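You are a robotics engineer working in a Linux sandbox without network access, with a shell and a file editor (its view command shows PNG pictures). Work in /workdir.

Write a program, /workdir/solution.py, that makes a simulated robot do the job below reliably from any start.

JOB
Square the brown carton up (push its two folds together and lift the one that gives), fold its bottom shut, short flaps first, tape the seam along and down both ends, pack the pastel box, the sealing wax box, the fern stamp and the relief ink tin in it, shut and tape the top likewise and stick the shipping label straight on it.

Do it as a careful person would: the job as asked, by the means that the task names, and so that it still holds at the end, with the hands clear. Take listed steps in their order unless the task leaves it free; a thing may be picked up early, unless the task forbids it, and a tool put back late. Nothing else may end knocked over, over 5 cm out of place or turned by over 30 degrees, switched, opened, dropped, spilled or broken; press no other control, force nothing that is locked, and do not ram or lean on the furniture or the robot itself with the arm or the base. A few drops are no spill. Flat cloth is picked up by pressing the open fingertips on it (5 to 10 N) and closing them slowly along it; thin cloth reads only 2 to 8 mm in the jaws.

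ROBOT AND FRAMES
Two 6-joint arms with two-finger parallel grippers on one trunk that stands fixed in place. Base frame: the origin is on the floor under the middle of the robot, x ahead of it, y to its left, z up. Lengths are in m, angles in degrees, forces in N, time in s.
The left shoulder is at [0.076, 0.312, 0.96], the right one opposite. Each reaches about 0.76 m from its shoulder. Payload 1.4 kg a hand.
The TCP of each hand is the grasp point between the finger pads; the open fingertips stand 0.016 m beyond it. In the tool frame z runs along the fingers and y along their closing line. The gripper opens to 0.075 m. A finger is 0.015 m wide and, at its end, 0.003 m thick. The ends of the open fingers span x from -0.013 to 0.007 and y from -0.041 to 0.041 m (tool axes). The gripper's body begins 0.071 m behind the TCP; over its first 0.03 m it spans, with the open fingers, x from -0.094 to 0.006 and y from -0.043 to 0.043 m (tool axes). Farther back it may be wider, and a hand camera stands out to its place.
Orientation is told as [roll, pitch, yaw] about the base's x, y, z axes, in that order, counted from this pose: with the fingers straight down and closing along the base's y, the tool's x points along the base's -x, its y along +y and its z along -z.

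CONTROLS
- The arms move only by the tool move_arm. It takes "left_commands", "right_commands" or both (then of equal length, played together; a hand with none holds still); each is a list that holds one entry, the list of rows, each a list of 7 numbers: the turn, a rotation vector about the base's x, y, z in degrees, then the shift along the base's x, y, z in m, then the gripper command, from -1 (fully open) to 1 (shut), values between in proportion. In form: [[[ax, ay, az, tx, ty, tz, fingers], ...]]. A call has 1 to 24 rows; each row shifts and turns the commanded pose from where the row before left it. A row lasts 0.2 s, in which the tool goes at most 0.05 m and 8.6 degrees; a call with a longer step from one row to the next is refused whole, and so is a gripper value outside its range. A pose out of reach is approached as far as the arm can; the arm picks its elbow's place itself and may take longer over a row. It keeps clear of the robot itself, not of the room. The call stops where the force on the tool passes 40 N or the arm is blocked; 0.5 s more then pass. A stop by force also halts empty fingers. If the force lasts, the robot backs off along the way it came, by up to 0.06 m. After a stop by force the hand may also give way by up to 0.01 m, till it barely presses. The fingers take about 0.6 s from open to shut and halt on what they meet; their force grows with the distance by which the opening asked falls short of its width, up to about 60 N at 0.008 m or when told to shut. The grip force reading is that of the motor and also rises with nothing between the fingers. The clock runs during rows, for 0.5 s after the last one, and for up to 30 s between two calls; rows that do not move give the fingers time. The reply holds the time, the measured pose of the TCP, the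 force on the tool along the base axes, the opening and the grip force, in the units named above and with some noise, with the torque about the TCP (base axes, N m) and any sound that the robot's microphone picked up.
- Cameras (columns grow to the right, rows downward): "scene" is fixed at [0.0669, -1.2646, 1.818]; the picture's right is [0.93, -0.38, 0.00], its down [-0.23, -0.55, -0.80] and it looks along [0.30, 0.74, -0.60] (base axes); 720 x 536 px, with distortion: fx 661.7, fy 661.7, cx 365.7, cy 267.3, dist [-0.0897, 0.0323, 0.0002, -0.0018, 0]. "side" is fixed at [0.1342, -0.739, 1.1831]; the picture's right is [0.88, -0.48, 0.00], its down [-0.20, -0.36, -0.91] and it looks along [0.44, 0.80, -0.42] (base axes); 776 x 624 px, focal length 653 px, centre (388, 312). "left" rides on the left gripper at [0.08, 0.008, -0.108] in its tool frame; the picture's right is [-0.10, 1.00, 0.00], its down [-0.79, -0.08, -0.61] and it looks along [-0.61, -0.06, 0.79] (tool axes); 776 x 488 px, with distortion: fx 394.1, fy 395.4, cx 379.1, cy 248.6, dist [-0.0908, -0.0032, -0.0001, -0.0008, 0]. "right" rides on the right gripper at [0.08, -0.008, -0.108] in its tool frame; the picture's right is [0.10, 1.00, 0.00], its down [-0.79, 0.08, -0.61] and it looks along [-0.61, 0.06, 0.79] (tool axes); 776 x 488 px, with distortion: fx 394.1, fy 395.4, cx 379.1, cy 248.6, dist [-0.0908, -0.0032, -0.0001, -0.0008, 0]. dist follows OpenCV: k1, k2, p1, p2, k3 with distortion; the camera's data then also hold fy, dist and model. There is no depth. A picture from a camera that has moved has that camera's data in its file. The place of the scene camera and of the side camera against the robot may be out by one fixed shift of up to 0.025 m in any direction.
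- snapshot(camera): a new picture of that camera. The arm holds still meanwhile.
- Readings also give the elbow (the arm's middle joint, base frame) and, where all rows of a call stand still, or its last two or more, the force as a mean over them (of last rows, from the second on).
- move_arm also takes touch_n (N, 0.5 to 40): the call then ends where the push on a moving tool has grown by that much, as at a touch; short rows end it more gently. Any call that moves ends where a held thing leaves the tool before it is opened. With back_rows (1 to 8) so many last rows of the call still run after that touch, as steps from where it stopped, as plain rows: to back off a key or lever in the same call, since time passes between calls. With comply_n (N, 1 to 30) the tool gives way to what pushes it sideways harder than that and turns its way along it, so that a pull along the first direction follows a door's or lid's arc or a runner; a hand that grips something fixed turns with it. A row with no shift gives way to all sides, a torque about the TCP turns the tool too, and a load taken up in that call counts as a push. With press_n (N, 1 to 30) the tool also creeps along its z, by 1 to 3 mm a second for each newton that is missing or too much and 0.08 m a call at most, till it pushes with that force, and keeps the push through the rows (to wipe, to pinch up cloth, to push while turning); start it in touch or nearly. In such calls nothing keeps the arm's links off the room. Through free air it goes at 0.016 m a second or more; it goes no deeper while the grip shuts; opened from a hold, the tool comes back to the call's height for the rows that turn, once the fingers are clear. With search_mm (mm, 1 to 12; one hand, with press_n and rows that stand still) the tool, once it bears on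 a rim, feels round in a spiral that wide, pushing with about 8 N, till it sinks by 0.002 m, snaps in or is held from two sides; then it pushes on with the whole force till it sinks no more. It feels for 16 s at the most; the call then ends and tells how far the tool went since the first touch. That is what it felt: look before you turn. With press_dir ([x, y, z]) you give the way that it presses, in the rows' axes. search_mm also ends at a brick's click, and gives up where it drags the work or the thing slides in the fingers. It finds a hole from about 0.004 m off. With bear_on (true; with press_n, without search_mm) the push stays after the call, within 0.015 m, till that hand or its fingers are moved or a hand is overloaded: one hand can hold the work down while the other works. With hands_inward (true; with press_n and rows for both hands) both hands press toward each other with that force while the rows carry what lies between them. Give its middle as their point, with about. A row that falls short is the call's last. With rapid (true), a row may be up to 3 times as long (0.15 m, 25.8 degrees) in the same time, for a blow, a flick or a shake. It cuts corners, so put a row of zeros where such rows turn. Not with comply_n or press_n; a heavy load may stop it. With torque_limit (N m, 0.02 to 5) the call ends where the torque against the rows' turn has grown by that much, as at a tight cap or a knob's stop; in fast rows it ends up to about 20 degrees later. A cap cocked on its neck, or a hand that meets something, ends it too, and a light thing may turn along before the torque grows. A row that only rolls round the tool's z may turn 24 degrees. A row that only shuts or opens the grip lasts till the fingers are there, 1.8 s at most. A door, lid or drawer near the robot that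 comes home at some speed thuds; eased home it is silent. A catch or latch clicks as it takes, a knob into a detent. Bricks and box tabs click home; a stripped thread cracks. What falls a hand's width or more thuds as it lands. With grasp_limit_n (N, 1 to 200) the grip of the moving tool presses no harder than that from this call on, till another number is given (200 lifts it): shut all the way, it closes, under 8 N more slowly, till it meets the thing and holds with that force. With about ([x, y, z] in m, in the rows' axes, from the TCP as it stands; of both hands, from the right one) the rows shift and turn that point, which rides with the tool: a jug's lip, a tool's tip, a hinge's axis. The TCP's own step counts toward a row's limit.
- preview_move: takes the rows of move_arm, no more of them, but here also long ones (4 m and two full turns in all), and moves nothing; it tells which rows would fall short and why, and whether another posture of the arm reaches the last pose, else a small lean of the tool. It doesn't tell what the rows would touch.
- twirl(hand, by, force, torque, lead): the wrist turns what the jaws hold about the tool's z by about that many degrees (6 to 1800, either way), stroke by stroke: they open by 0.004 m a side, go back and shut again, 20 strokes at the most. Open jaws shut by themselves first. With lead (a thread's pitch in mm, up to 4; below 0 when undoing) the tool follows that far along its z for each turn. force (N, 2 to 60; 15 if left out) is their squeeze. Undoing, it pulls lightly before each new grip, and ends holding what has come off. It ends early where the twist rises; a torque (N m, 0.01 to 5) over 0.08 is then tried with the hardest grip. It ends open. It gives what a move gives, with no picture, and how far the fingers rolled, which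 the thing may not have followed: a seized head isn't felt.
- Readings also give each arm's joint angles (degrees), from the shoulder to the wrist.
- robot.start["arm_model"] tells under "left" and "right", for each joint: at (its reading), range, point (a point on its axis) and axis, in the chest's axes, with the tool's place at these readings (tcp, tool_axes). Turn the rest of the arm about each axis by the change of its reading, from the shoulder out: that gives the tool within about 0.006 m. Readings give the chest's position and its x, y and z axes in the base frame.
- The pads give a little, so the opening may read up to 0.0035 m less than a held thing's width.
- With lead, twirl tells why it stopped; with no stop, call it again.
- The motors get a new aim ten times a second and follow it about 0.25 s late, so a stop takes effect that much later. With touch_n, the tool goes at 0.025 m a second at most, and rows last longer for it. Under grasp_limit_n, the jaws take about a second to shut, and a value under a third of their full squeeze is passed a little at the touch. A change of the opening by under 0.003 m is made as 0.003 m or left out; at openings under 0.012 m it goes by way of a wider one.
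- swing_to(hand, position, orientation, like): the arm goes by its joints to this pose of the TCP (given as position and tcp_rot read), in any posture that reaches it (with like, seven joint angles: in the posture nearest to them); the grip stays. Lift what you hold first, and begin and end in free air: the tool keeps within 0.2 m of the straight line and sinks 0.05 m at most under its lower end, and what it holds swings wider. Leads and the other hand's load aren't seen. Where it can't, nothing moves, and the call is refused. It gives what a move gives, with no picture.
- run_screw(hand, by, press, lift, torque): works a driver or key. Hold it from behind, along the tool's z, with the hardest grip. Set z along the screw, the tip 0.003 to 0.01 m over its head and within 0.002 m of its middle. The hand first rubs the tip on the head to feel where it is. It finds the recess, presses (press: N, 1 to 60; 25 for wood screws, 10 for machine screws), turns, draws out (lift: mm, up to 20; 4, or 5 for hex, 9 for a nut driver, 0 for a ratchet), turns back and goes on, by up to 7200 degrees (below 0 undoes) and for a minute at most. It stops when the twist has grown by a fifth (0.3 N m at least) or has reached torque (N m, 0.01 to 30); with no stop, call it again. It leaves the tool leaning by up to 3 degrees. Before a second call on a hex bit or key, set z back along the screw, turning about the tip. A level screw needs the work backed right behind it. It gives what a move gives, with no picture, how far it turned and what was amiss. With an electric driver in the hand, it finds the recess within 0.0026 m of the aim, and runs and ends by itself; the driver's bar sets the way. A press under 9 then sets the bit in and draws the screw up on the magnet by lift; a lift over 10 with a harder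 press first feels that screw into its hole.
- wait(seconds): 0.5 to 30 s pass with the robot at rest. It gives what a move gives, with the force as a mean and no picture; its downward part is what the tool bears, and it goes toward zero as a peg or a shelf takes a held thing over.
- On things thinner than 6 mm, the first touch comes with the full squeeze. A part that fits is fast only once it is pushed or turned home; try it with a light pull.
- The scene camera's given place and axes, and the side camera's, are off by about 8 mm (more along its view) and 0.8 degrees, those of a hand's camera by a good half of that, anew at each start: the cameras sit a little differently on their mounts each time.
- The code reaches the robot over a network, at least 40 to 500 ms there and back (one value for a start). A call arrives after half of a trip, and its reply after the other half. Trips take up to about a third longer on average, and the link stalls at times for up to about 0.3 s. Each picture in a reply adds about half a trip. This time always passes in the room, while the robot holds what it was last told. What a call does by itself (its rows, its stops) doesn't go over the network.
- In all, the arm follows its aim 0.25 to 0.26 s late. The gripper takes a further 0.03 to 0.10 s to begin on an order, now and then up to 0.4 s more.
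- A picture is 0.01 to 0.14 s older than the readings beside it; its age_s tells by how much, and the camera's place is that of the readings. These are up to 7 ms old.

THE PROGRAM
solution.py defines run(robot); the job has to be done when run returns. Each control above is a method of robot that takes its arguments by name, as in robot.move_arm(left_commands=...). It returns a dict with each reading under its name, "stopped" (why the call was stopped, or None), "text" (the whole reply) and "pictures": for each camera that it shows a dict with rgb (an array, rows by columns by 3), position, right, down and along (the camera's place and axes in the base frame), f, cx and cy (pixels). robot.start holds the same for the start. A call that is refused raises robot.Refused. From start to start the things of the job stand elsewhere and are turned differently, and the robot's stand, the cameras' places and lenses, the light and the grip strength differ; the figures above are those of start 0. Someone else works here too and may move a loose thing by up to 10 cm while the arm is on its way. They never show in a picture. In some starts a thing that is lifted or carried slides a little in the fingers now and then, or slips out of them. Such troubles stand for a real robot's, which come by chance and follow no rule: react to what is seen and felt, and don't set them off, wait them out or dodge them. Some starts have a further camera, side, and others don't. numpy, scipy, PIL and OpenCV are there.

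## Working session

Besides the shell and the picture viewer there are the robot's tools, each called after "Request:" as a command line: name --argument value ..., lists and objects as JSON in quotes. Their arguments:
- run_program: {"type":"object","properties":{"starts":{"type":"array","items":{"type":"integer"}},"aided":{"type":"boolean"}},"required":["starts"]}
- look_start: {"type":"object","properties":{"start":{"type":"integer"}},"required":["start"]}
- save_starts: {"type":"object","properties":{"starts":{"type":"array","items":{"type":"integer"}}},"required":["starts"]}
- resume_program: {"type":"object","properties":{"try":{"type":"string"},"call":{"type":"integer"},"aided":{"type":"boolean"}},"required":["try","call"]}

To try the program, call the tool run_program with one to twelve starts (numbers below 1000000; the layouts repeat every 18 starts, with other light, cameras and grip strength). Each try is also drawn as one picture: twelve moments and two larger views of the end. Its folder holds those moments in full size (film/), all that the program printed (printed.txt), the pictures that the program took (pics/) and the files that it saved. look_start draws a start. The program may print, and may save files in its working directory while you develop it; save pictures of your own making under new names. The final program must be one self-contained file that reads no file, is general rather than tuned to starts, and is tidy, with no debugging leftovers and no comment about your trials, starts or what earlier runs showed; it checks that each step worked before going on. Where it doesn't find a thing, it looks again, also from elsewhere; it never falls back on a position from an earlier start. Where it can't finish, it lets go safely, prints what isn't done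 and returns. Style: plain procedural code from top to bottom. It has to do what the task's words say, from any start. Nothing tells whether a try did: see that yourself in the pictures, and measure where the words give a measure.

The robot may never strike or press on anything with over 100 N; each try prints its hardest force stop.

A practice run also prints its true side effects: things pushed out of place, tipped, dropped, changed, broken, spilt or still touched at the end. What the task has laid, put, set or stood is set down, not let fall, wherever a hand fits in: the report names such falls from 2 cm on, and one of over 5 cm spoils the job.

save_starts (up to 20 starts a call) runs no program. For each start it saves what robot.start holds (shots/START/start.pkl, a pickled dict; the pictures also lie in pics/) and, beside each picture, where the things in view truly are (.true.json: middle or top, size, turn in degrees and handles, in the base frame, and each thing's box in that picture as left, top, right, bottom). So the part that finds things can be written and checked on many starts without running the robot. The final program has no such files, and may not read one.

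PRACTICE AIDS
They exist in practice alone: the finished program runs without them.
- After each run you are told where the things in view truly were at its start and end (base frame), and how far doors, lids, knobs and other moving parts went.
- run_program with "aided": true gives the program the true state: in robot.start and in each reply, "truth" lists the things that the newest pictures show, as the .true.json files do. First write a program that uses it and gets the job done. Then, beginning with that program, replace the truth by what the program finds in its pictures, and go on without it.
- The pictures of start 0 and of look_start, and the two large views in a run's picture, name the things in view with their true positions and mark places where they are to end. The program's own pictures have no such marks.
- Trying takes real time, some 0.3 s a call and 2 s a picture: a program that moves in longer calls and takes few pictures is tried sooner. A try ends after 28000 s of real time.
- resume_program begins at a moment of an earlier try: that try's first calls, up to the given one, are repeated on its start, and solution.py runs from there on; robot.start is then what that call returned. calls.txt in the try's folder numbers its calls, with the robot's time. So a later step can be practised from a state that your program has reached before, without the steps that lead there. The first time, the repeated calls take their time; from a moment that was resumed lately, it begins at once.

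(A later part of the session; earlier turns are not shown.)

```bash
cd /workdir; wc -l p/*.py; cat p/1_motion.py
```

```text
   463 p/1_motion.py
   354 p/2_vision.py
   258 p/3_finding.py
   151 p/4_goods.py
   419 p/5_carton.py
   243 p/6_tape.py
   103 p/7_pack.py
    90 p/8_run.py
    99 p/9_dev.py
  2180 total
"""Makes up a carton, packs it, tapes it shut and labels it, with two soft arms.

Lengths are in m, angles in degrees, forces in N.  A pose is (position, rotation matrix) and may carry a
third entry, the force that the hand is to exert.  A spot is (x, y, yaw) on the table.  Most helpers take
stacks of their arguments too, so that many candidates can be rated at once.
"""
import itertools
import re
from functools import partial
from types import SimpleNamespace

import cv2
import numpy as np
from scipy.optimize import least_squares
from scipy.spatial.transform import Rotation

X, Y, Z = np.eye(3)
ZERO = np.zeros(3)
TABLE = 0.72
SIDE = {"left": 1, "right": -1}
OTHER = {"left": "right", "right": "left"}
g = SimpleNamespace()  # the robot, its last reply and all that is known of the scene


class Trouble(Exception):
    """A step did not work."""


# ---------------------------------------------------------------- geometry

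SKEW = np.array([np.cross(np.eye(3), axis).ravel() for axis in np.eye(3)])
DOWN = np.diag([-1.0, 1.0, -1.0])


def sind(a):
    return np.sin(np.radians(a))


def cosd(a):
    return np.cos(np.radians(a))


def wrap(a, period=360):
    return (a + period / 2) % period - period / 2


def vector(x, y, z):
    return np.stack(np.broadcast_arrays(x, y, z), -1).astype(float)


def norm(v):
    return np.linalg.norm(v, axis=-1)


def unit(v):
    return v / norm(v)[..., None]


def azimuth(v):
    return np.degrees(np.arctan2(v[..., 1], v[..., 0]))


def rot(v):
    """Rotation matrix of a rotation vector."""
    v = np.radians(v)
    a, k = norm(v)[..., None, None] / np.pi, (v @ SKEW).reshape(v.shape[:-1] + (3, 3))
    return np.eye(3) + np.sinc(a) * k + 0.5 * np.sinc(a / 2) ** 2 * k @ k


def about(axis, angle):
    return rot(np.multiply.outer(angle, axis))


def rotvec(R):
    return Rotation.from_matrix(R).as_rotvec(degrees=True)


def apply(R, v):
    return (R @ np.asarray(v, float)[..., None])[..., 0]


def axes(z, y):
    z = unit(z)
    y = unit(y - z * (y * z).sum(-1)[..., None])
    return np.stack([np.cross(y, z), y, z], -1)


def leaning(heading, lean, roll=0):
    """The tool pointing toward a heading, leaning from the vertical; roll 0 has the camera underneath."""
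    return about(Z, heading) @ about(-Y, lean) @ DOWN @ about(-Z, roll)


def with_point(P, R, point=(0, 0, 0.016), push=ZERO):
    """The pose that brings a point of the tool, as a rule the fingertips, to P."""
    return P - apply(R, point), R, push


def origin(spot):
    return np.asarray(spot) * [1, 1, 0] + TABLE * Z


def place(spot, pose):
    """A pose given in the frame of a spot, in the base frame."""
    T = about(Z, np.asarray(spot)[..., 2])
    p, R = origin(spot) + apply(T, pose[0]), T @ pose[1]
    shape = np.broadcast_shapes(p.shape[:-1], R.shape[:-2])
    push = apply(T, pose[2] if len(pose) > 2 else ZERO)
    return np.broadcast_to(p, shape + (3,)), np.broadcast_to(R, shape + (3, 3)), push


def raised(pose, height):
    return pose[0] + height * Z, pose[1]


def at(spot, point):
    return origin(spot) + apply(about(Z, np.asarray(spot)[..., 2]), point)


def beside(spot, x, y, turn=0):
    """A spot given in the frame of another."""
    return at(spot, vector(x, y, 0)) * [1, 1, 0] + vector(0, 0, np.asarray(spot)[..., 2] + turn)


def within(spot, P):
    return (P - origin(spot)) @ about(Z, spot[2])


def block(spot, middle, half):
    """A solid, (middle, axes, half sizes), that stands square in the frame of a spot."""
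    return at(spot, middle), about(Z, spot[2]), np.array(half)


def distance(P, solids):
    """Signed distance of points from the nearest solid."""
    best = np.full(P.shape[:-1], 1.0)
    for middle, R, half in solids:
        d = np.abs((P - middle) @ R) - half
        best = np.minimum(best, norm(np.maximum(d, 0)) + np.minimum(d.max(-1), 0))
    return best


# ---------------------------------------------------------------- the arms

LOW = np.array([-148, -88, 44, -88, 2, -118.0])
HIGH = np.array([173, 118, 175, 88, 178, 118.0])
STIFFNESS = np.array([80, 80, 80, 10, 10, 10.0])  # N m per radian
FRICTION = np.array([0.25, 0.85, 0.5, 0.62, 0.52, 0.4])  # how far each joint trails its aim
LIFTS = [(0, 0, 0), (7, 0, 0), (14, 0, 0), (24, 0, 0), (0, 12, 0), (0, 0, 25), (14, 14, 0), (14, 0, 30), (0, 25, 25),
         (38, 0, 0), (25, 25, 15)]  # turns of shoulder, elbow and wrist that raise the hand
EMPTY = (0, ZERO, 0.014 * Z)  # a hand's load: weight, centre of gravity, working point
FINGER_BALLS = np.array([(0, 0.001, 0.011, 0.006), (-0.004, 0.002, -0.004, 0.009), (-0.012, 0.002, -0.025, 0.016),
                         (-0.035, 0, -0.05, 0.024)])  # x, y from the pad, z, radius
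HAND_BALLS = np.array([
    (-0.07, 0, -0.065, 0.03), (-0.02, 0.02, -0.08, 0.03), (-0.02, -0.02, -0.08, 0.03), (-0.068, 0.02, -0.085, 0.03),
    (-0.068, -0.02, -0.085, 0.03), (-0.044, 0, -0.125, 0.035), (-0.044, 0, -0.166, 0.04),
    (0.03, 0, -0.118, 0.015), (0.085, 0.012, -0.113, 0.022), (0.085, -0.012, -0.113, 0.022)])
KNEE = np.r_[np.zeros(6), 0.05, 0.037, 0.025, 0.012, 0]  # how far the forearm stands out from the line of its joints
TRUNK = [(np.array([0.02, 0, 0.86]), np.eye(3), np.array([0.142, 0.42, 0.034])),
         (np.array([-0.02, 0, 1.0]), np.eye(3), np.array([0.06, 0.06, 0.6]))]


def shoulder(hand):
    return np.array([0.06, 0.3 * SIDE[hand], 0.96])


def inverse(hand, p, R):
    """Joint angles of the ideal arm for a pose."""
    s, z = -SIDE[hand], R[..., 2]
    wrist = p - 0.1664 * z - 0.044 * R[..., 0] - shoulder(hand)
    out = unit(wrist * [1, 1, 0])
    swing = np.arcsin(np.clip(out[..., 0] * z[..., 1] - out[..., 1] * z[..., 0], -1, 1))
    pitch = np.arctan2(-z[..., 2], (z * out).sum(-1))
    under = -np.sin(pitch)[..., None] * out - np.cos(pitch)[..., None] * Z
    roll = np.arctan2(-(R[..., 1] * under).sum(-1), (R[..., 0] * under).sum(-1))
    r = norm(wrist[..., :2]) - 0.074 * np.cos(pitch) - 0.02
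    h = wrist[..., 2] + 0.074 * np.sin(pitch)
    upper, fore = 0.264, np.hypot(0.245, 0.06)
    bend = np.arccos(np.clip((r * r + h * h - upper ** 2 - fore ** 2) / (2 * upper * fore), -1, 1))
    q2 = np.arctan2(r, h) - np.arctan2(fore * np.sin(bend), upper + fore * np.cos(bend))
    q3 = bend + np.arctan2(0.06, 0.245)
    q = [s * np.radians(azimuth(out)), q2, q3, pitch - q2 - q3 + np.pi / 2, np.pi / 2 - s * swing, s * roll]
    return np.degrees(np.stack(q, -1))


def forward(hand, q):
    """Pose of the ideal arm's tool, and the place and the axis of each joint."""
    s = -SIDE[hand]
    spins = np.array([s * Z, Y, Y, Y, -s * Z, s * X])
    links = [(0.02, 0, 0), (0, 0, 0.264), (0.245, 0, 0.06), (0.074, 0, 0), ZERO, (0.1664, 0, -0.044)]
    turns = rot(spins * (q - [0, 0, 90, 0, 90, 0])[..., None])
    p, R, places, pins = shoulder(hand) + 0 * q[..., :3], np.eye(3), [], []
    for i in range(6):
        R = R @ turns[..., i, :, :]
        places.append(p)
        pins.append(R @ spins[i])
        p = p + R @ links[i]
    return p, R @ np.c_[-Z, Y, X], np.stack(places, -2), np.stack(pins, -2)


def joint_error(arm, q, weight=0):
    """True less read joint angles: fixed offsets, and the give of three joints under the arm's weight."""
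    slope = q[..., 1] + q[..., 2] - 90
    wrist = (1.3 + 0.24 * weight) * cosd(slope + q[..., 3])
    elbow = wrist + (20 + weight) * (0.245 * cosd(slope) + 0.06 * sind(slope))
    upper = elbow + (32 + weight) * 0.264 * sind(q[..., 1])
    return arm["offset"] + np.stack([upper - 8, elbow - 5, wrist], -1) * arm["give"] @ np.eye(6)[1:4]


def joints_for(hand, p, R, *_):
    """What the joints read when the tool is truly at a pose."""
    arm = g.arm[hand]
    q = inverse(hand, p - arm["shift"], R)
    return q - joint_error(arm, q - arm["offset"], g.load[hand][0])


def pose_of(hand, q):
    """The tool's true pose when the joints read q."""
    p, R, _, _ = forward(hand, q + joint_error(g.arm[hand], q, g.load[hand][0]))
    return p + g.arm[hand]["shift"], R


def slack(q):
    """Degrees left to the nearest joint limit."""
    return np.minimum((q - LOW) * [1, 1, 0.7, 1, 1, 1], HIGH - q).min(-1)


def ease(hand, pose):
    return slack(joints_for(hand, *pose))


def read_pose(hand):
    R = Rotation.from_euler("xyz", g.reply[hand + "_tcp_rot"], degrees=True).as_matrix()
    return np.array(g.reply[hand + "_position"]), R @ DOWN


def joints(hand):
    return inverse(hand, *read_pose(hand))


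def measured(hand):
    return pose_of(hand, joints(hand))


def point_of(hand, point=(0, 0, 0.016)):
    p, R = measured(hand)
    return p + R @ point


def opening(hand):
    return g.reply[hand + "_grip_width"]


def lever(hand, q, point):
    """Joint torques per newton of force at a point of the tool."""
    p, R, places, pins = forward(hand, q)
    return np.cross(pins, p + R @ point - places)


def force(hand):
    """The force that the hand exerts at its working point, reckoned from how far the joints give."""
    q = joints(hand)
    weight, middle, point = g.load[hand]
    give = np.radians(inverse(hand, *g.command[hand]) - q - 0.7 * FRICTION * g.way[hand])
    torque = give * STIFFNESS - weight * lever(hand, q, middle)[:, 2]
    trust = 1 / (FRICTION * STIFFNESS)
    return np.linalg.lstsq(lever(hand, q, point) * trust[:, None], torque * trust, rcond=None)[0]


def balls(hand, pose, width=None):
    """The arm, the fingers, the hand and what it carries as balls: their middles and their radii."""
    p, R, shift = pose[0], pose[1], g.arm[hand]["shift"]
    finger = FINGER_BALLS + [0, (g.jaws[hand] if width is None else width) / 2, 0, 0]
    held = np.vstack([finger, finger * [1, -1, 1, 1], HAND_BALLS, g.carried[hand]])
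    _, _, places, pins = forward(hand, inverse(hand, p - shift, R))
    share = np.maximum(0, 1 - np.abs(np.linspace(1, 3, 11)[:, None] - np.arange(6)))
    knee = np.cross(unit(places[..., 3:4, :] - places[..., 2:3, :]), pins[..., 2:3, :])
    middles = [share @ places + shift + KNEE[:, None] * knee, p[..., None, :] + held[:, :3] @ np.swapaxes(R, -1, -2)]
    return np.concatenate(middles, -2), np.r_[np.full(11, 0.045), held[:, 3]]


def apart(a, b):
    return (norm(a[0][..., :, None, :] - b[0][..., None, :, :]) - a[1][:, None] - b[1]).min((-1, -2))


def clearance(hand, pose, solids, other=None, touched=(), width=None):
    """Least gap between an arm and the solids, the trunk, itself and the balls of the other arm.

    The fingers may meet the touched solids, and the rest may come close to them.
    """
    P, r = balls(hand, pose, width)
    gaps = [(distance(P, solids) - r).min(-1),
            np.delete(distance(P, touched) - r, np.s_[11:19], -1).min(-1) + 0.008,
            (distance(P, TRUNK) - r - np.clip(0.06 - 1.5 * r, -0.005, 0.013))[..., 5:].min(-1),
            apart((P[..., :5, :], r[:5]), (P[..., 19:, :], r[19:])) - 0.015]
    return np.min(gaps + ([] if other is None else [apart((P, r), other)]), 0)


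def rate(moments, solids, touched=(), width=None):
    """How well moments, each with a pose for one hand or both, suit the arms: up to 10, under 0 not at all."""
    score = 10
    for moment in moments:
        for hand, pose in moment.items():
            other = balls("right", moment["right"], width) if hand == "left" and "right" in moment else None
            gap = clearance(hand, pose, solids, other, touched, width)
            score = np.minimum(score, np.minimum(ease(hand, pose) - 2, 500 * (gap - 0.002)))
    return score


def options(*ranges):
    """All combinations of values, as one array for each range."""
    return np.array(list(itertools.product(*ranges)), float).T


# ---------------------------------------------------------------- moving

def aim(hand, p, R, push):
    """The command under which the soft arm comes to a pose and pushes there with a force."""
    q = joints_for(hand, p, R)
    weight, middle, point = g.load[hand]
    g.way[hand] = np.clip(g.way[hand] + (q - g.q[hand]) / 0.12, -1, 1)
    g.trim[hand] = g.trim[hand] * np.exp(-np.abs(q - g.q[hand]).max() / 15)
    g.q[hand] = q
    torque = weight * lever(hand, q, middle)[:, 2] + lever(hand, q, point) @ push
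    q = q + np.degrees(torque / STIFFNESS) + g.trim[hand] + FRICTION * g.way[hand]
    return forward(hand, np.clip(q, LOW + [1, 1, -6, 1, 1, 1], HIGH - 1))[:2]


def send(commands, **options):
    """Plays lists of commanded poses, one list a hand."""
    rows = {hand: [] for hand in commands}
    for poses in zip(*commands.values()):
        steps = [np.r_[rotvec(R @ g.command[hand][1].T), p - g.command[hand][0]]
                 for hand, (p, R) in zip(commands, poses)]
        parts = 1 + int(max(max(norm(step[:3]) / 8.4, norm(step[3:]) / 0.048) for step in steps))
        for hand, step, pose in zip(commands, steps, poses):
            rows[hand] += [[*map(float, step / parts), float(1 - g.jaws[hand] / 0.0375)]] * parts
            g.command[hand] = pose
    for i in range(0, len(rows[hand]), 24):
        g.reply = g.robot.move_arm(**{hand + "_commands": [rows[hand][i:i + 24]] for hand in rows}, **options)
        text = g.reply["text"]
        g.heard += re.findall(r"\b(?:rip|snap)\b", text)
        g.astray |= {hand for hand in rows if hand + " hand out of reach" in text}
        misses = re.findall(r"short by ([\d.]+) m and ([\d.]+) degrees", text)
        if g.reply["stopped"] or any(float(shift) > 0.012 or float(turn) > 5 for shift, turn in misses):
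            g.astray |= set(rows)
            for hand in rows:
                g.command[hand], g.want[hand], g.q[hand] = read_pose(hand), (*measured(hand), ZERO), joints(hand)
            raise Trouble("an arm fell short of its way: " + str(g.reply["stopped"] or "out of reach"))


def go(left=None, right=None, step=0.04, turn=7.0, rows=1, by_joints=False, jaws=None, **options):
    """Moves one hand or both through a pose or a list of poses, with the jaws at the given openings."""
    paths = {hand: path if isinstance(path, list) else [path]
             for hand, path in (("left", left), ("right", right)) if path is not None}
    for hand in jaws or {}:
        paths.setdefault(hand, [g.want[hand]] * max(map(len, paths.values()), default=1))
    if min(ease(hand, pose) for hand in paths for pose in paths[hand]) < -6:
        raise Trouble("a pose is out of reach")
    g.jaws.update(jaws or {})
    commands = {hand: [] for hand in paths}
    for goals in zip(*paths.values()):
        legs = [(hand, g.want[hand], (*goal, ZERO)[:3]) for hand, goal in zip(paths, goals)]
        count = max(max(norm(rotvec(b[1] @ a[1].T)) / turn, norm(b[0] - a[0]) / step) for _, a, b in legs)
        count = max(rows, int(np.ceil(count - 1e-6)))
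        for hand, a, b in legs:
            spin, qa, qb = rotvec(b[1] @ a[1].T), joints_for(hand, *a), joints_for(hand, *b)
            for s in np.arange(1, count + 1) / count:
                straight = a[0] + s * (b[0] - a[0]), rot(s * spin) @ a[1]
                pose = pose_of(hand, qa + s * (qb - qa)) if by_joints else straight
                commands[hand].append(aim(hand, *pose, a[2] + s * (b[2] - a[2])))
            g.want[hand] = b
    send(commands, **options)


def settle(*hands, within=0.002):
    """Trims the aim of hands in free air till they are where they should be."""
    for _ in range(3):
        off = [hand for hand in hands if norm(measured(hand)[0] - g.want[hand][0]) > within]
        if not off:
            return
        for hand in off:
            error = g.q[hand] - joints(hand)
            large = np.abs(error) > 0.1
            g.trim[hand] = g.trim[hand] + large * np.where(error * g.way[hand] > 0, error, error / 2)
            g.way[hand] = np.where(large, np.sign(error), g.way[hand])
        go(**{hand: g.want[hand] for hand in off})


def rejoin(hand):
    """After a row has fallen short, the commanded pose is unknown: in free air this makes it known again."""
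    g.command[hand] = p, R = read_pose(hand)
    angles = Rotation.from_matrix(R @ DOWN).as_euler("xyz", degrees=True)
    try:
        g.reply = g.robot.swing_to(hand=hand, position=p.tolist(), orientation=angles.tolist(),
                                   like=list(g.reply[hand + "_joint angles"]))
        g.astray.remove(hand)
    except g.robot.Refused:
        g.command[hand] = forward(hand, joints(hand) + 0.7 * FRICTION * g.way[hand])[:2]
    g.trim[hand] = np.zeros(6)
    go(**{hand: g.want[hand]})


def back_off(hand, reach=0.06, solids=None):
    """Draws a hand out of the work along the freest straight way."""
    p, R = g.want[hand][:2]
    ways = reach * unit(options(*[(-1, -0.5, 0, 0.5, 1)] * 2, (0.15, 0.6, 1.5)).T)
    poses = p + ways[:, None] * np.linspace(0.25, 1, 4)[:, None], R
    other = balls(OTHER[hand], measured(OTHER[hand]))
    gaps = np.array([clearance(hand, poses, [solid], other) for solid in solids or everything()])
    score = np.minimum(gaps, 0.03).sum((0, 2)) + 2 * np.minimum(gaps.min(0), 0.01).sum(1)
    score += 0.02 * np.minimum(ease(hand, poses), 2).min(1) + 0.1 * ways @ (Z - R[:, 2])
    go(**{hand: (p + ways[score.argmax()], R)}, step=0.02)


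def route(hand, goal, solids, other):
    """The safest way by the joints to a pose: (gap that it lacks, poses on the way)."""
    ends = joints_for(hand, *g.want[hand]), joints_for(hand, *goal)
    times = np.r_[np.linspace(0, 1, 7), np.linspace(1, 2, 24), np.linspace(2, 3, 7)]
    for count in (1, 4, len(LIFTS)):
        lifts = np.array(list(itertools.product(LIFTS[:count], repeat=2)))
        corners = np.repeat([np.repeat(ends, 2, 0)], len(lifts), 0)
        corners[:, 1:3, 1:4] = np.maximum(corners[:, 1:3, 1:4] - lifts, LOW[1:4] + 3)
        p, R = pose_of(hand, np.maximum(0, 1 - np.abs(times[:, None] - np.arange(4))) @ corners)
        gap = clearance(hand, (p, R), solids, other)
        need = np.minimum(gap[0, 0] + 0.15 * norm(p - p[0, 0]), gap[0, -1] + 0.15 * norm(p - p[0, -1])) - 0.004
        lack = np.maximum(np.minimum(need, 0.035) - gap, 0).max(1)
        best = np.argmin(lack + 1e-5 * lifts.sum((1, 2)))
        if lack[best] < 0.001:
            break
    return lack[best], [pose_of(hand, q) for q in corners[best, 1:3]] + [goal]


def travel(jaws=None, **goals):
    """Takes hands to poses through free air, over all that stands on the table, one after the other."""
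    solids = everything()
    plans = []
    for order in itertools.permutations(goals):
        poses, ways = dict(g.want), []
        for hand in order:
            ways.append((hand, *route(hand, goals[hand], solids, balls(OTHER[hand], poses[OTHER[hand]]))))
            poses[hand] = goals[hand]
        plans.append(ways)
    for hand, _, path in min(plans, key=lambda ways: max(way[1] for way in ways)):
        if norm(path[0][0] - g.want[hand][0]) > 0.002:
            go(**{hand: path[:1]}, by_joints=True)
        go(**{hand: path[1:]}, by_joints=True, jaws={hand: (jaws or g.jaws).get(hand, g.jaws[hand])})
        if hand in g.astray:
            rejoin(hand)


def begin(robot):
    g.robot, g.reply = robot, robot.start
    g.arm = {hand: {"offset": np.zeros(6), "give": np.array([0.1, 0.15, 0.15]), "shift": ZERO,
                    "mount": np.zeros(6)} for hand in SIDE}
    g.load, g.carried = dict.fromkeys(SIDE, EMPTY), dict.fromkeys(SIDE, np.zeros((0, 4)))
    g.command = {hand: read_pose(hand) for hand in SIDE}
    g.want = {hand: (*measured(hand), ZERO) for hand in SIDE}
    g.q, g.jaws = {hand: joints(hand) for hand in SIDE}, dict.fromkeys(SIDE, 0.075)
    g.way, g.trim = dict.fromkeys(SIDE, np.zeros(6)), dict.fromkeys(SIDE, np.zeros(6))
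    g.scene_error, g.cast = np.zeros(6), {}
    g.table = g.board = g.carton = g.gun = g.grip = g.held = g.feeder = None
    g.goods, g.astray, g.heard = {}, set(), []
```

```bash
cd /workdir; cat p/7_pack.py p/8_run.py p/9_dev.py
```

```text
# ---------------------------------------------------------------- packing

SLOTS = {"pastel box": (-0.035, 0.06, 0.056), "sealing wax box": (-0.035, -0.06, 0.056),
         "fern stamp": (-0.035, 0, 0.056), "relief ink tin": (-0.029, 0, 0.066)}  # of the hand, in the carton


def packing_pose(slot, up=0, lean=0):
    return np.add(slot, up * Z), about(X, 130 * slot[1]) @ leaning(0, lean)


def packing_spot():
    moments = [{"left": packing_pose(slot, up, lean)} for slot in SLOTS.values() for up, lean in ((0, 0), (0.06, 0), (0.17, 14))]
    return choose_spot("pack the carton", (0.41, 0, 0), range(-30, 16, 5), partial(room, **STANDING, foot=90),
                       partial(suits, moments=moments, width=0.06))


def pack(name):
    """Lowers one of the goods into its place in the carton, with the camera outside over the near flap."""
    def pose(up):
        leans = np.arange(0, 40, 2.0)
        poses = place(g.carton["spot"], packing_pose(SLOTS[name], up, leans))
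        i = np.argmax(np.minimum(ease("left", poses), 5))
        return poses[0][i], poses[1][i]

    pick("left", name, True)
    carry(pose(0.18))
    if locate_carton() > 0.02:
        go(left=pose(0.18))
    go(left=pose(0.17))
    settle("left", within=0.003)
    go(left=[pose(up) for up in (0.14, 0.1, 0.06, 0.025)], step=0.02)
    go(left=pose(0), step=0.008)
    log("   low", name, T(name)["centre"], T(name)["tilt"])
    let_go()
    go(left=[pose(up) for up in (0.06, 0.1, 0.15)], step=0.03)
    log("   in", name, within(g.carton["spot"], T(name)["centre"]), T(name)["tilt"])


# ---------------------------------------------------------------- the label

def label_pose(spot, ahead, height, lean, roll):
    """The left fingertips on the label's near end, for a spot of its middle."""
    return place(spot, with_point(vector(ahead - 0.027, 0, height), leaning(0, lean, roll)))


def stick_label():
    """Peels the label off its feeder and lays it lengthwise on the carton's near top flap."""
    def goal():
        return beside(g.carton["spot"], -0.034, 0, -90)

    top = 2 * BODY
    lean, roll = options((55, 62, 70), (90, -90))
    moments = [{"left": label_pose(g.feeder, ahead, LABEL[2], lean, roll)} for ahead in (0, -0.05)]
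    score = rate(moments + [{"left": label_pose(goal(), 0, top + 0.012, 60, roll)}], surroundings(["feeder"]) + TABLE_TOP)
    lean, roll = best(np.c_[lean, roll], score + 0.2 * lean, "take the label", 8)
    park("right")
    look("left", grid(g.feeder, (0.06, 0.05), 0.02, LABEL[2]).reshape(-1, 3), 1, 0.2, 0.35)
    found = seek(partial(find_top, "label"), "left", g.feeder, 0.12)
    g.feeder = np.r_[found[:2], g.feeder[2] + wrap(found[2] - g.feeder[2], 180)]
    log("   label", g.feeder, T("shipping label"))
    travel(left=label_pose(g.feeder, -0.045, LABEL[2] + 0.02, lean, roll), jaws={"left": 0.034})
    shoot("left")
    go(left=label_pose(g.feeder, -0.03, LABEL[2], lean, roll))
    settle("left")
    go(left=label_pose(g.feeder, 0, LABEL[2], lean, roll), step=0.01)
    settle("left")
    go(jaws={"left": 0}, rows=4)
    for ahead, up, pitch in ((0.004, 0.012, 55), (0.014, 0.028, 45), (0.028, 0.045, 42), (0.043, 0.062, 42),
                             (0.055, 0.08, 42), (0.055, 0.1, 42)):
        p, R, _ = label_pose(g.feeder, ahead, LABEL[2] + up, pitch, roll)
        go(left=(p, R, vector(0, 0, 1.0 * (up < 0.09))), step=0.005)
        log(T("shipping label"))
    shoot("left")
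    travel(left=label_pose(goal(), 0, top + 0.08, 60, roll))
    settle("left")
    locate_carton()
    for up in (0.035, 0.02, 0.012):
        go(left=label_pose(goal(), 0, top + up, 60, roll), step=0.006)
        log(T("shipping label"))
    go(jaws={"left": 0.01}, rows=4)
    go(left=label_pose(goal(), -0.03, top + 0.012, 60, roll), step=0.006)
    go(left=label_pose(goal(), -0.03, top + 0.07, 60, roll))
    log(T("shipping label"), goal())
    rub_label(goal())


def rub_label(spot):
    """Rubs the label down with the fingertips, from its middle outward."""
    def pose(x, y, heading, lean, up=0, push=0):
        return place(spot, with_point(vector(x, y, 2 * BODY + up), leaning(heading, lean), (0.007, 0, 0.016), -push * Z))

    styles = options(range(-30, 91, 10), range(15, 51, 5))
    score = rate([{"left": pose(x, 0, *styles, up)} for x in (-0.04, 0.04) for up in (0, 0.03)], surroundings())
    style = best(styles.T, np.minimum(score, 6) - 0.05 * styles[1] - 0.01 * np.abs(styles[0]) + 5, "rub the label down")
    travel(left=pose(0.035, 0, *style, 0.03), jaws={"left": 0})
    for y in (0, 0.02, -0.02):
        go(left=[pose(0.035, y, *style, 0.012), pose(0.035, y, *style)], step=0.012)
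        go(left=[pose(x, y, *style, 0, 4) for x in (0.035, -0.037)], step=0.008, rows=3)
        go(left=[pose(-0.037, y, *style, up) for up in (0, 0.02)], rows=2)
        log(T("shipping label"))
    back_off("left")


# ---------------------------------------------------------------- the job

def withdraw():
    """Draws the hands out of the work and sets down what they carry."""
    def leave(hand):
        go(**{hand: measured(hand)}, rows=2)
        if not (g.held and g.held.hand == hand or g.grip and hand == "right"):
            go(jaws={hand: min(max(opening(hand) + 0.012, g.jaws[hand]), 0.075)}, rows=2, grasp_limit_n=200)
        back_off(hand)
        if hand in g.astray:
            rejoin(hand)

    for step in (partial(leave, "left"), partial(leave, "right"), put_back, stow_gun):
        try:
            step()
        except Trouble as trouble:
            print("While withdrawing:", trouble)


def attempt(step, *args):
    """Does a step, and tries it again if it fails."""
    for tries_left in (2, 1, 0):
        try:
            return step(*args)
        except Trouble as trouble:
            print(f"{step.__name__.replace('_', ' ')}: {trouble}")
            log("RETRY", step.__name__, trouble)
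            if not tries_left:
                raise
            withdraw()


def lay_for_standing():
    if lying_fit(g.carton["spot"][None])[0] < 2:
        goal = lying_spot(lying_stations, g.carton["spot"])
        transfer(partial(lying_stations, goal))
        g.carton["spot"] = goal
        locate_carton("left")


def topple():
    state = {**LYING, "foot": 90}
    goal = lying_spot(toppling_stations, (0.48, -0.14, -10), **state)
    transfer(partial(toppling_stations, goal))
    standing = dict(g.carton)
    g.carton.update(state, spot=goal)
    locate_carton("left", states=({}, standing))
    if not g.carton["lying"]:
        raise Trouble("the carton does not lie")


def folding_spot():
    return standing_spot((0.44, -0.06, 0), g.carton["foot"], folding_moments("short", g.carton["foot"]))


def close_end():
    attempt(turn_to, folding_spot())
    attempt(fold_short_flaps)
    attempt(turn_to, taping_spot(g.carton["foot"]))
    attempt(fold_long_flaps)
    attempt(tape_seam)


def job():
    survey()
    clear_goods()
    attempt(ready_gun)
    attempt(square_up)
    attempt(lay_for_standing)
    attempt(stand_up, folding_spot())
    close_end()
    attempt(topple)
    attempt(stand_up, packing_spot())
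    for name in SLOTS:
        attempt(pack, name)
    close_end()
    attempt(move_gun, g.home)
    attempt(stick_label)
    park("left", "right")


def run(robot):
    begin(robot)
    try:
        job()
    except (Trouble, robot.Refused) as trouble:
        print("The job is not done:", trouble)
        withdraw()

# ================================================================ development harness
import pickle, os, copy, glob, time, traceback
np.set_printoptions(precision=3, suppress=True, linewidth=200)
D = SimpleNamespace(f=None, seen={}, step=0, skip=0, shots=0, quiet=False, first={})
def log(*a): print(*a, file=D.f, flush=True)
def ints(v): return ','.join(str(int(round(x))) for x in v)
def state(): return copy.deepcopy({k: v for k, v in g.__dict__.items() if k not in ('robot', 'reply')})
def T(name): return D.seen.get(name)
def note(r):
    for t in r.get('truth', []) or []: D.seen[t['name']] = t; D.first.setdefault(t['name'], t)
    extra = [l[:170] for l in r['text'].split('\n') if l and not l.startswith(('t:', 'left_', 'right_', 'chest', 'left joints allow', 'right joints allow', 'stops so far', 'picture', 'truth'))]
    if extra and r.get('t', 0) > 0: log('   TEXT', extra)
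class Proxy:
    def __init__(o, r): o.r = r; o.start = r.start; o.Refused = r.Refused
    def __getattr__(o, name):
        def call(**k):
            r = getattr(o.r, name)(**k); note(r)
            if name == 'snapshot':
                raw = dict(r['pictures'][k['camera']]); raw['rgb'] = cv2.imencode('.png', raw['rgb'])[1]
                pickle.dump((k['camera'], raw, {a: b for a, b in {**g.reply, **r}.items() if a not in ('pictures', 'text')}, state(), dict(D.seen)), open(f'shot{D.shots:03d}.pkl', 'wb')); log('   shot', D.shots, k['camera']); D.shots += 1
            if name == 'swing_to': log('   SWING', k['hand'])
            return r
        return call
def brief(h):
    p, R = measured(h); c, C, F = g.want[h]; w = opening(h)
    return f"{h[0].upper()} {ints(p*1000)} e{ints((p-c)*1000)}/{norm(rotvec(R@C.T)):.0f} F{ints(force(h))} m{slack(g.q[h]):.0f}" + (f' w{w*1000:.1f}' if 0 < w < 0.07 else '')
def true_carton():
    tr = [t for t in g.reply.get('truth', []) or [] if t['name'].startswith('brown carton') and 'centre' in t]
    w = [t['now'] if 'back' not in t['name'] else 180 - t['now'] for t in tr if t['name'].endswith('wall')]
    if len(tr) < 3: return None
    th = D.th = np.mean(w) if w else getattr(D, 'th', 90); e = np.array([cosd(th), 0, sind(th)]); m = np.array([-sind(th), 0, cosd(th)]); L = []; M = []; fl = {}
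    W = {'front': (0*X, -Z), 'right': (0.105*X+0.07*e, -m), 'back': (0.14*e, Z), 'left': (-0.105*X+0.07*e, m)}
    for t in tr:
        k = t['name'].split()[2:] or ['front', 'wall']; c, o = W[k[0]]; c = c + 0.00175*o
        if k[1] == 'wall':
            L.append(c); M.append(t['centre'])
            if 'axis' in t: L.append(c-0.1*Y); M.append(np.array(t['centre'])+0.1*np.array(t['axis']))
        else:
            s = Y if k[1] == 'top' else -Y; p = c+s*(0.0507 if k[0] in ('front', 'back') else 0.0467); fl[k[0][0]+k[1][0]] = t['now']
            L += [p, p+0.0356*(s*cosd(t['now'])-o*sind(t['now']))]; M += [t['pivot'], t['centre']]
    L = np.array(L); M = np.array(M); R = Rotation.align_vectors(M-M.mean(0), L-L.mean(0))[0].as_matrix()
    return M.mean(0)-R@L.mean(0)+R@(0.07*e), R, th, fl
def truth_line():
    t = true_carton()
    if t is None: return ''
    c, R, th, fl = t; up = max(abs(R[2, 1]), abs(R[2, 2]))
    return f" | c{ints(c*1000)} psi{wrap(azimuth(R[:,0])+90):.0f} th{th:.0f} " + (f'tilt{np.degrees(np.arccos(min(1,up))):.0f} ' if up < 0.9985 else '') + ' '.join(f'{k}{a:.0f}' for k, a in sorted(fl.items()) if min(abs(a), abs(a-90)) > 2.5)
_go = go
def go(left=None, right=None, **k):
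    try: _go(left, right, **k)
    finally:
        hands = [h for h, t in (('left', left), ('right', right)) if t is not None or h in (k.get('jaws') or {})]
        line = truth_line(); log(f"t{g.reply['t']:.1f}", *map(brief, hands), line if line != getattr(D, 'line', '') else ''); D.line = line
_route = route
def route(*a):
    r = _route(*a)
    if r[0] > 0.004: log(f'   lack {a[0]} {r[0]*1000:.0f}')
    return r
_begin = begin
def begin(robot):
    D.f = open('log.txt', 'w'); D.no = int(os.getcwd().split('start')[-1].split('_')[0]); D.t0 = time.time(); note(robot.start); _begin(Proxy(robot))
    if robot.start['t'] > 0:
        for f in sorted(glob.glob(f'/workdir/runs/*_start{D.no}/mark*.pkl'), reverse=True):
            t, pos, step, st, seen, first = pickle.load(open(f, 'rb'))
            if abs(t-robot.start['t']) < 0.35 and all(np.abs(np.array(pos[h])-robot.start[h+'_position']).max() < 0.002 for h in SIDE):
                g.eye = np.array([0.067, -1.26, 1.82]); g.__dict__.update(st); D.skip = step; D.seen = {**seen, **D.seen}; D.first = first; log('resumed', f); break
        else: log('NO MATCH'); raise SystemExit
def steps(*names):
    for name in names:
        def wrapped(*a, _f=globals()[name], _n=name, **k):
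            if D.quiet: return _f(*a, **k)
            D.step += 1
            if D.step < D.skip: return
            if D.step > getattr(D, 'last', 999): raise SystemExit
            pickle.dump((g.reply['t'], {h: g.reply[h+'_position'] for h in SIDE}, D.step, state(), D.seen, D.first), open(f'mark{D.step:02d}.pkl', 'wb'))
            log(f"== {D.step} {_n} {' '.join(x for x in a if isinstance(x, str))} t={g.reply['t']:.1f} real={time.time()-D.t0:.0f}"); D.quiet = True
            try: return _f(*a, **k)
            except Exception: log('FAIL', traceback.format_exc(limit=-4)); raise
            finally: D.quiet = False
        wrapped.__name__ = name; globals()[name] = wrapped
def true_roller():
    t = [t for t in g.reply.get('truth', []) or [] if t['name'] == 'red tape gun']; c = true_carton()
    if not t or 'handles' not in t[0] or c is None: return ''
    psi = wrap(azimuth(c[1][:, 0])+90-g.carton['spot'][2], 180)+g.carton['spot'][2]; M = about(Z, psi); H = np.array(t[0]['handles'][0]); d = unit(np.array(t[0]['centre'])-H); n = unit(np.cross(d, np.cross(-M[:, 0], d)))
    gx = about(-n, 10.5)@d; return 'true ' + ints(1000*(H+0.235*gx-0.032*np.cross(n, gx)-c[0])@M)
_locate = locate_carton
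def locate_carton(*a, **k):
    r = _locate(*a, **k); t = true_carton(); c = g.carton; line = f"   LOCATED {ints(c['spot']*[1000,1000,1])} sq{c['square']:.0f} fl{ints(c['flaps'])} moved{r*1000:.0f}"
    if t is not None: line += f" err {ints((c['spot'][:2]-t[0][:2])*1000)},{wrap(c['spot'][2]-azimuth(t[1][:,0])-90,180):.1f} th{t[2]:.0f}"
    log(line); return r
_survey = survey
def survey():
    _survey(); log('table', g.table, 'board', within(g.table, origin(g.board))[0], 'gun', g.gun, 'feeder', g.feeder, 'offsets', *[a['offset'].round(1) for a in g.arm.values()])
    log('errors', *[f"{n.split()[0]} {ints((s[:2]-T(n)['centre'][:2])*1000)}" for n, s in {**g.goods, 'shipping label': g.feeder}.items() if T(n)])
_choose = choose_spot
def choose_spot(what, wish, *a):
    return np.array(wish, float) if not D.quiet and D.step+1 < D.skip else _choose(what, wish, *a)
STEPS = 'survey clear_goods ready_gun square_up lay_for_standing stand_up turn_to fold_short_flaps fold_long_flaps tape_seam topple pack move_gun stick_label'.split()
```

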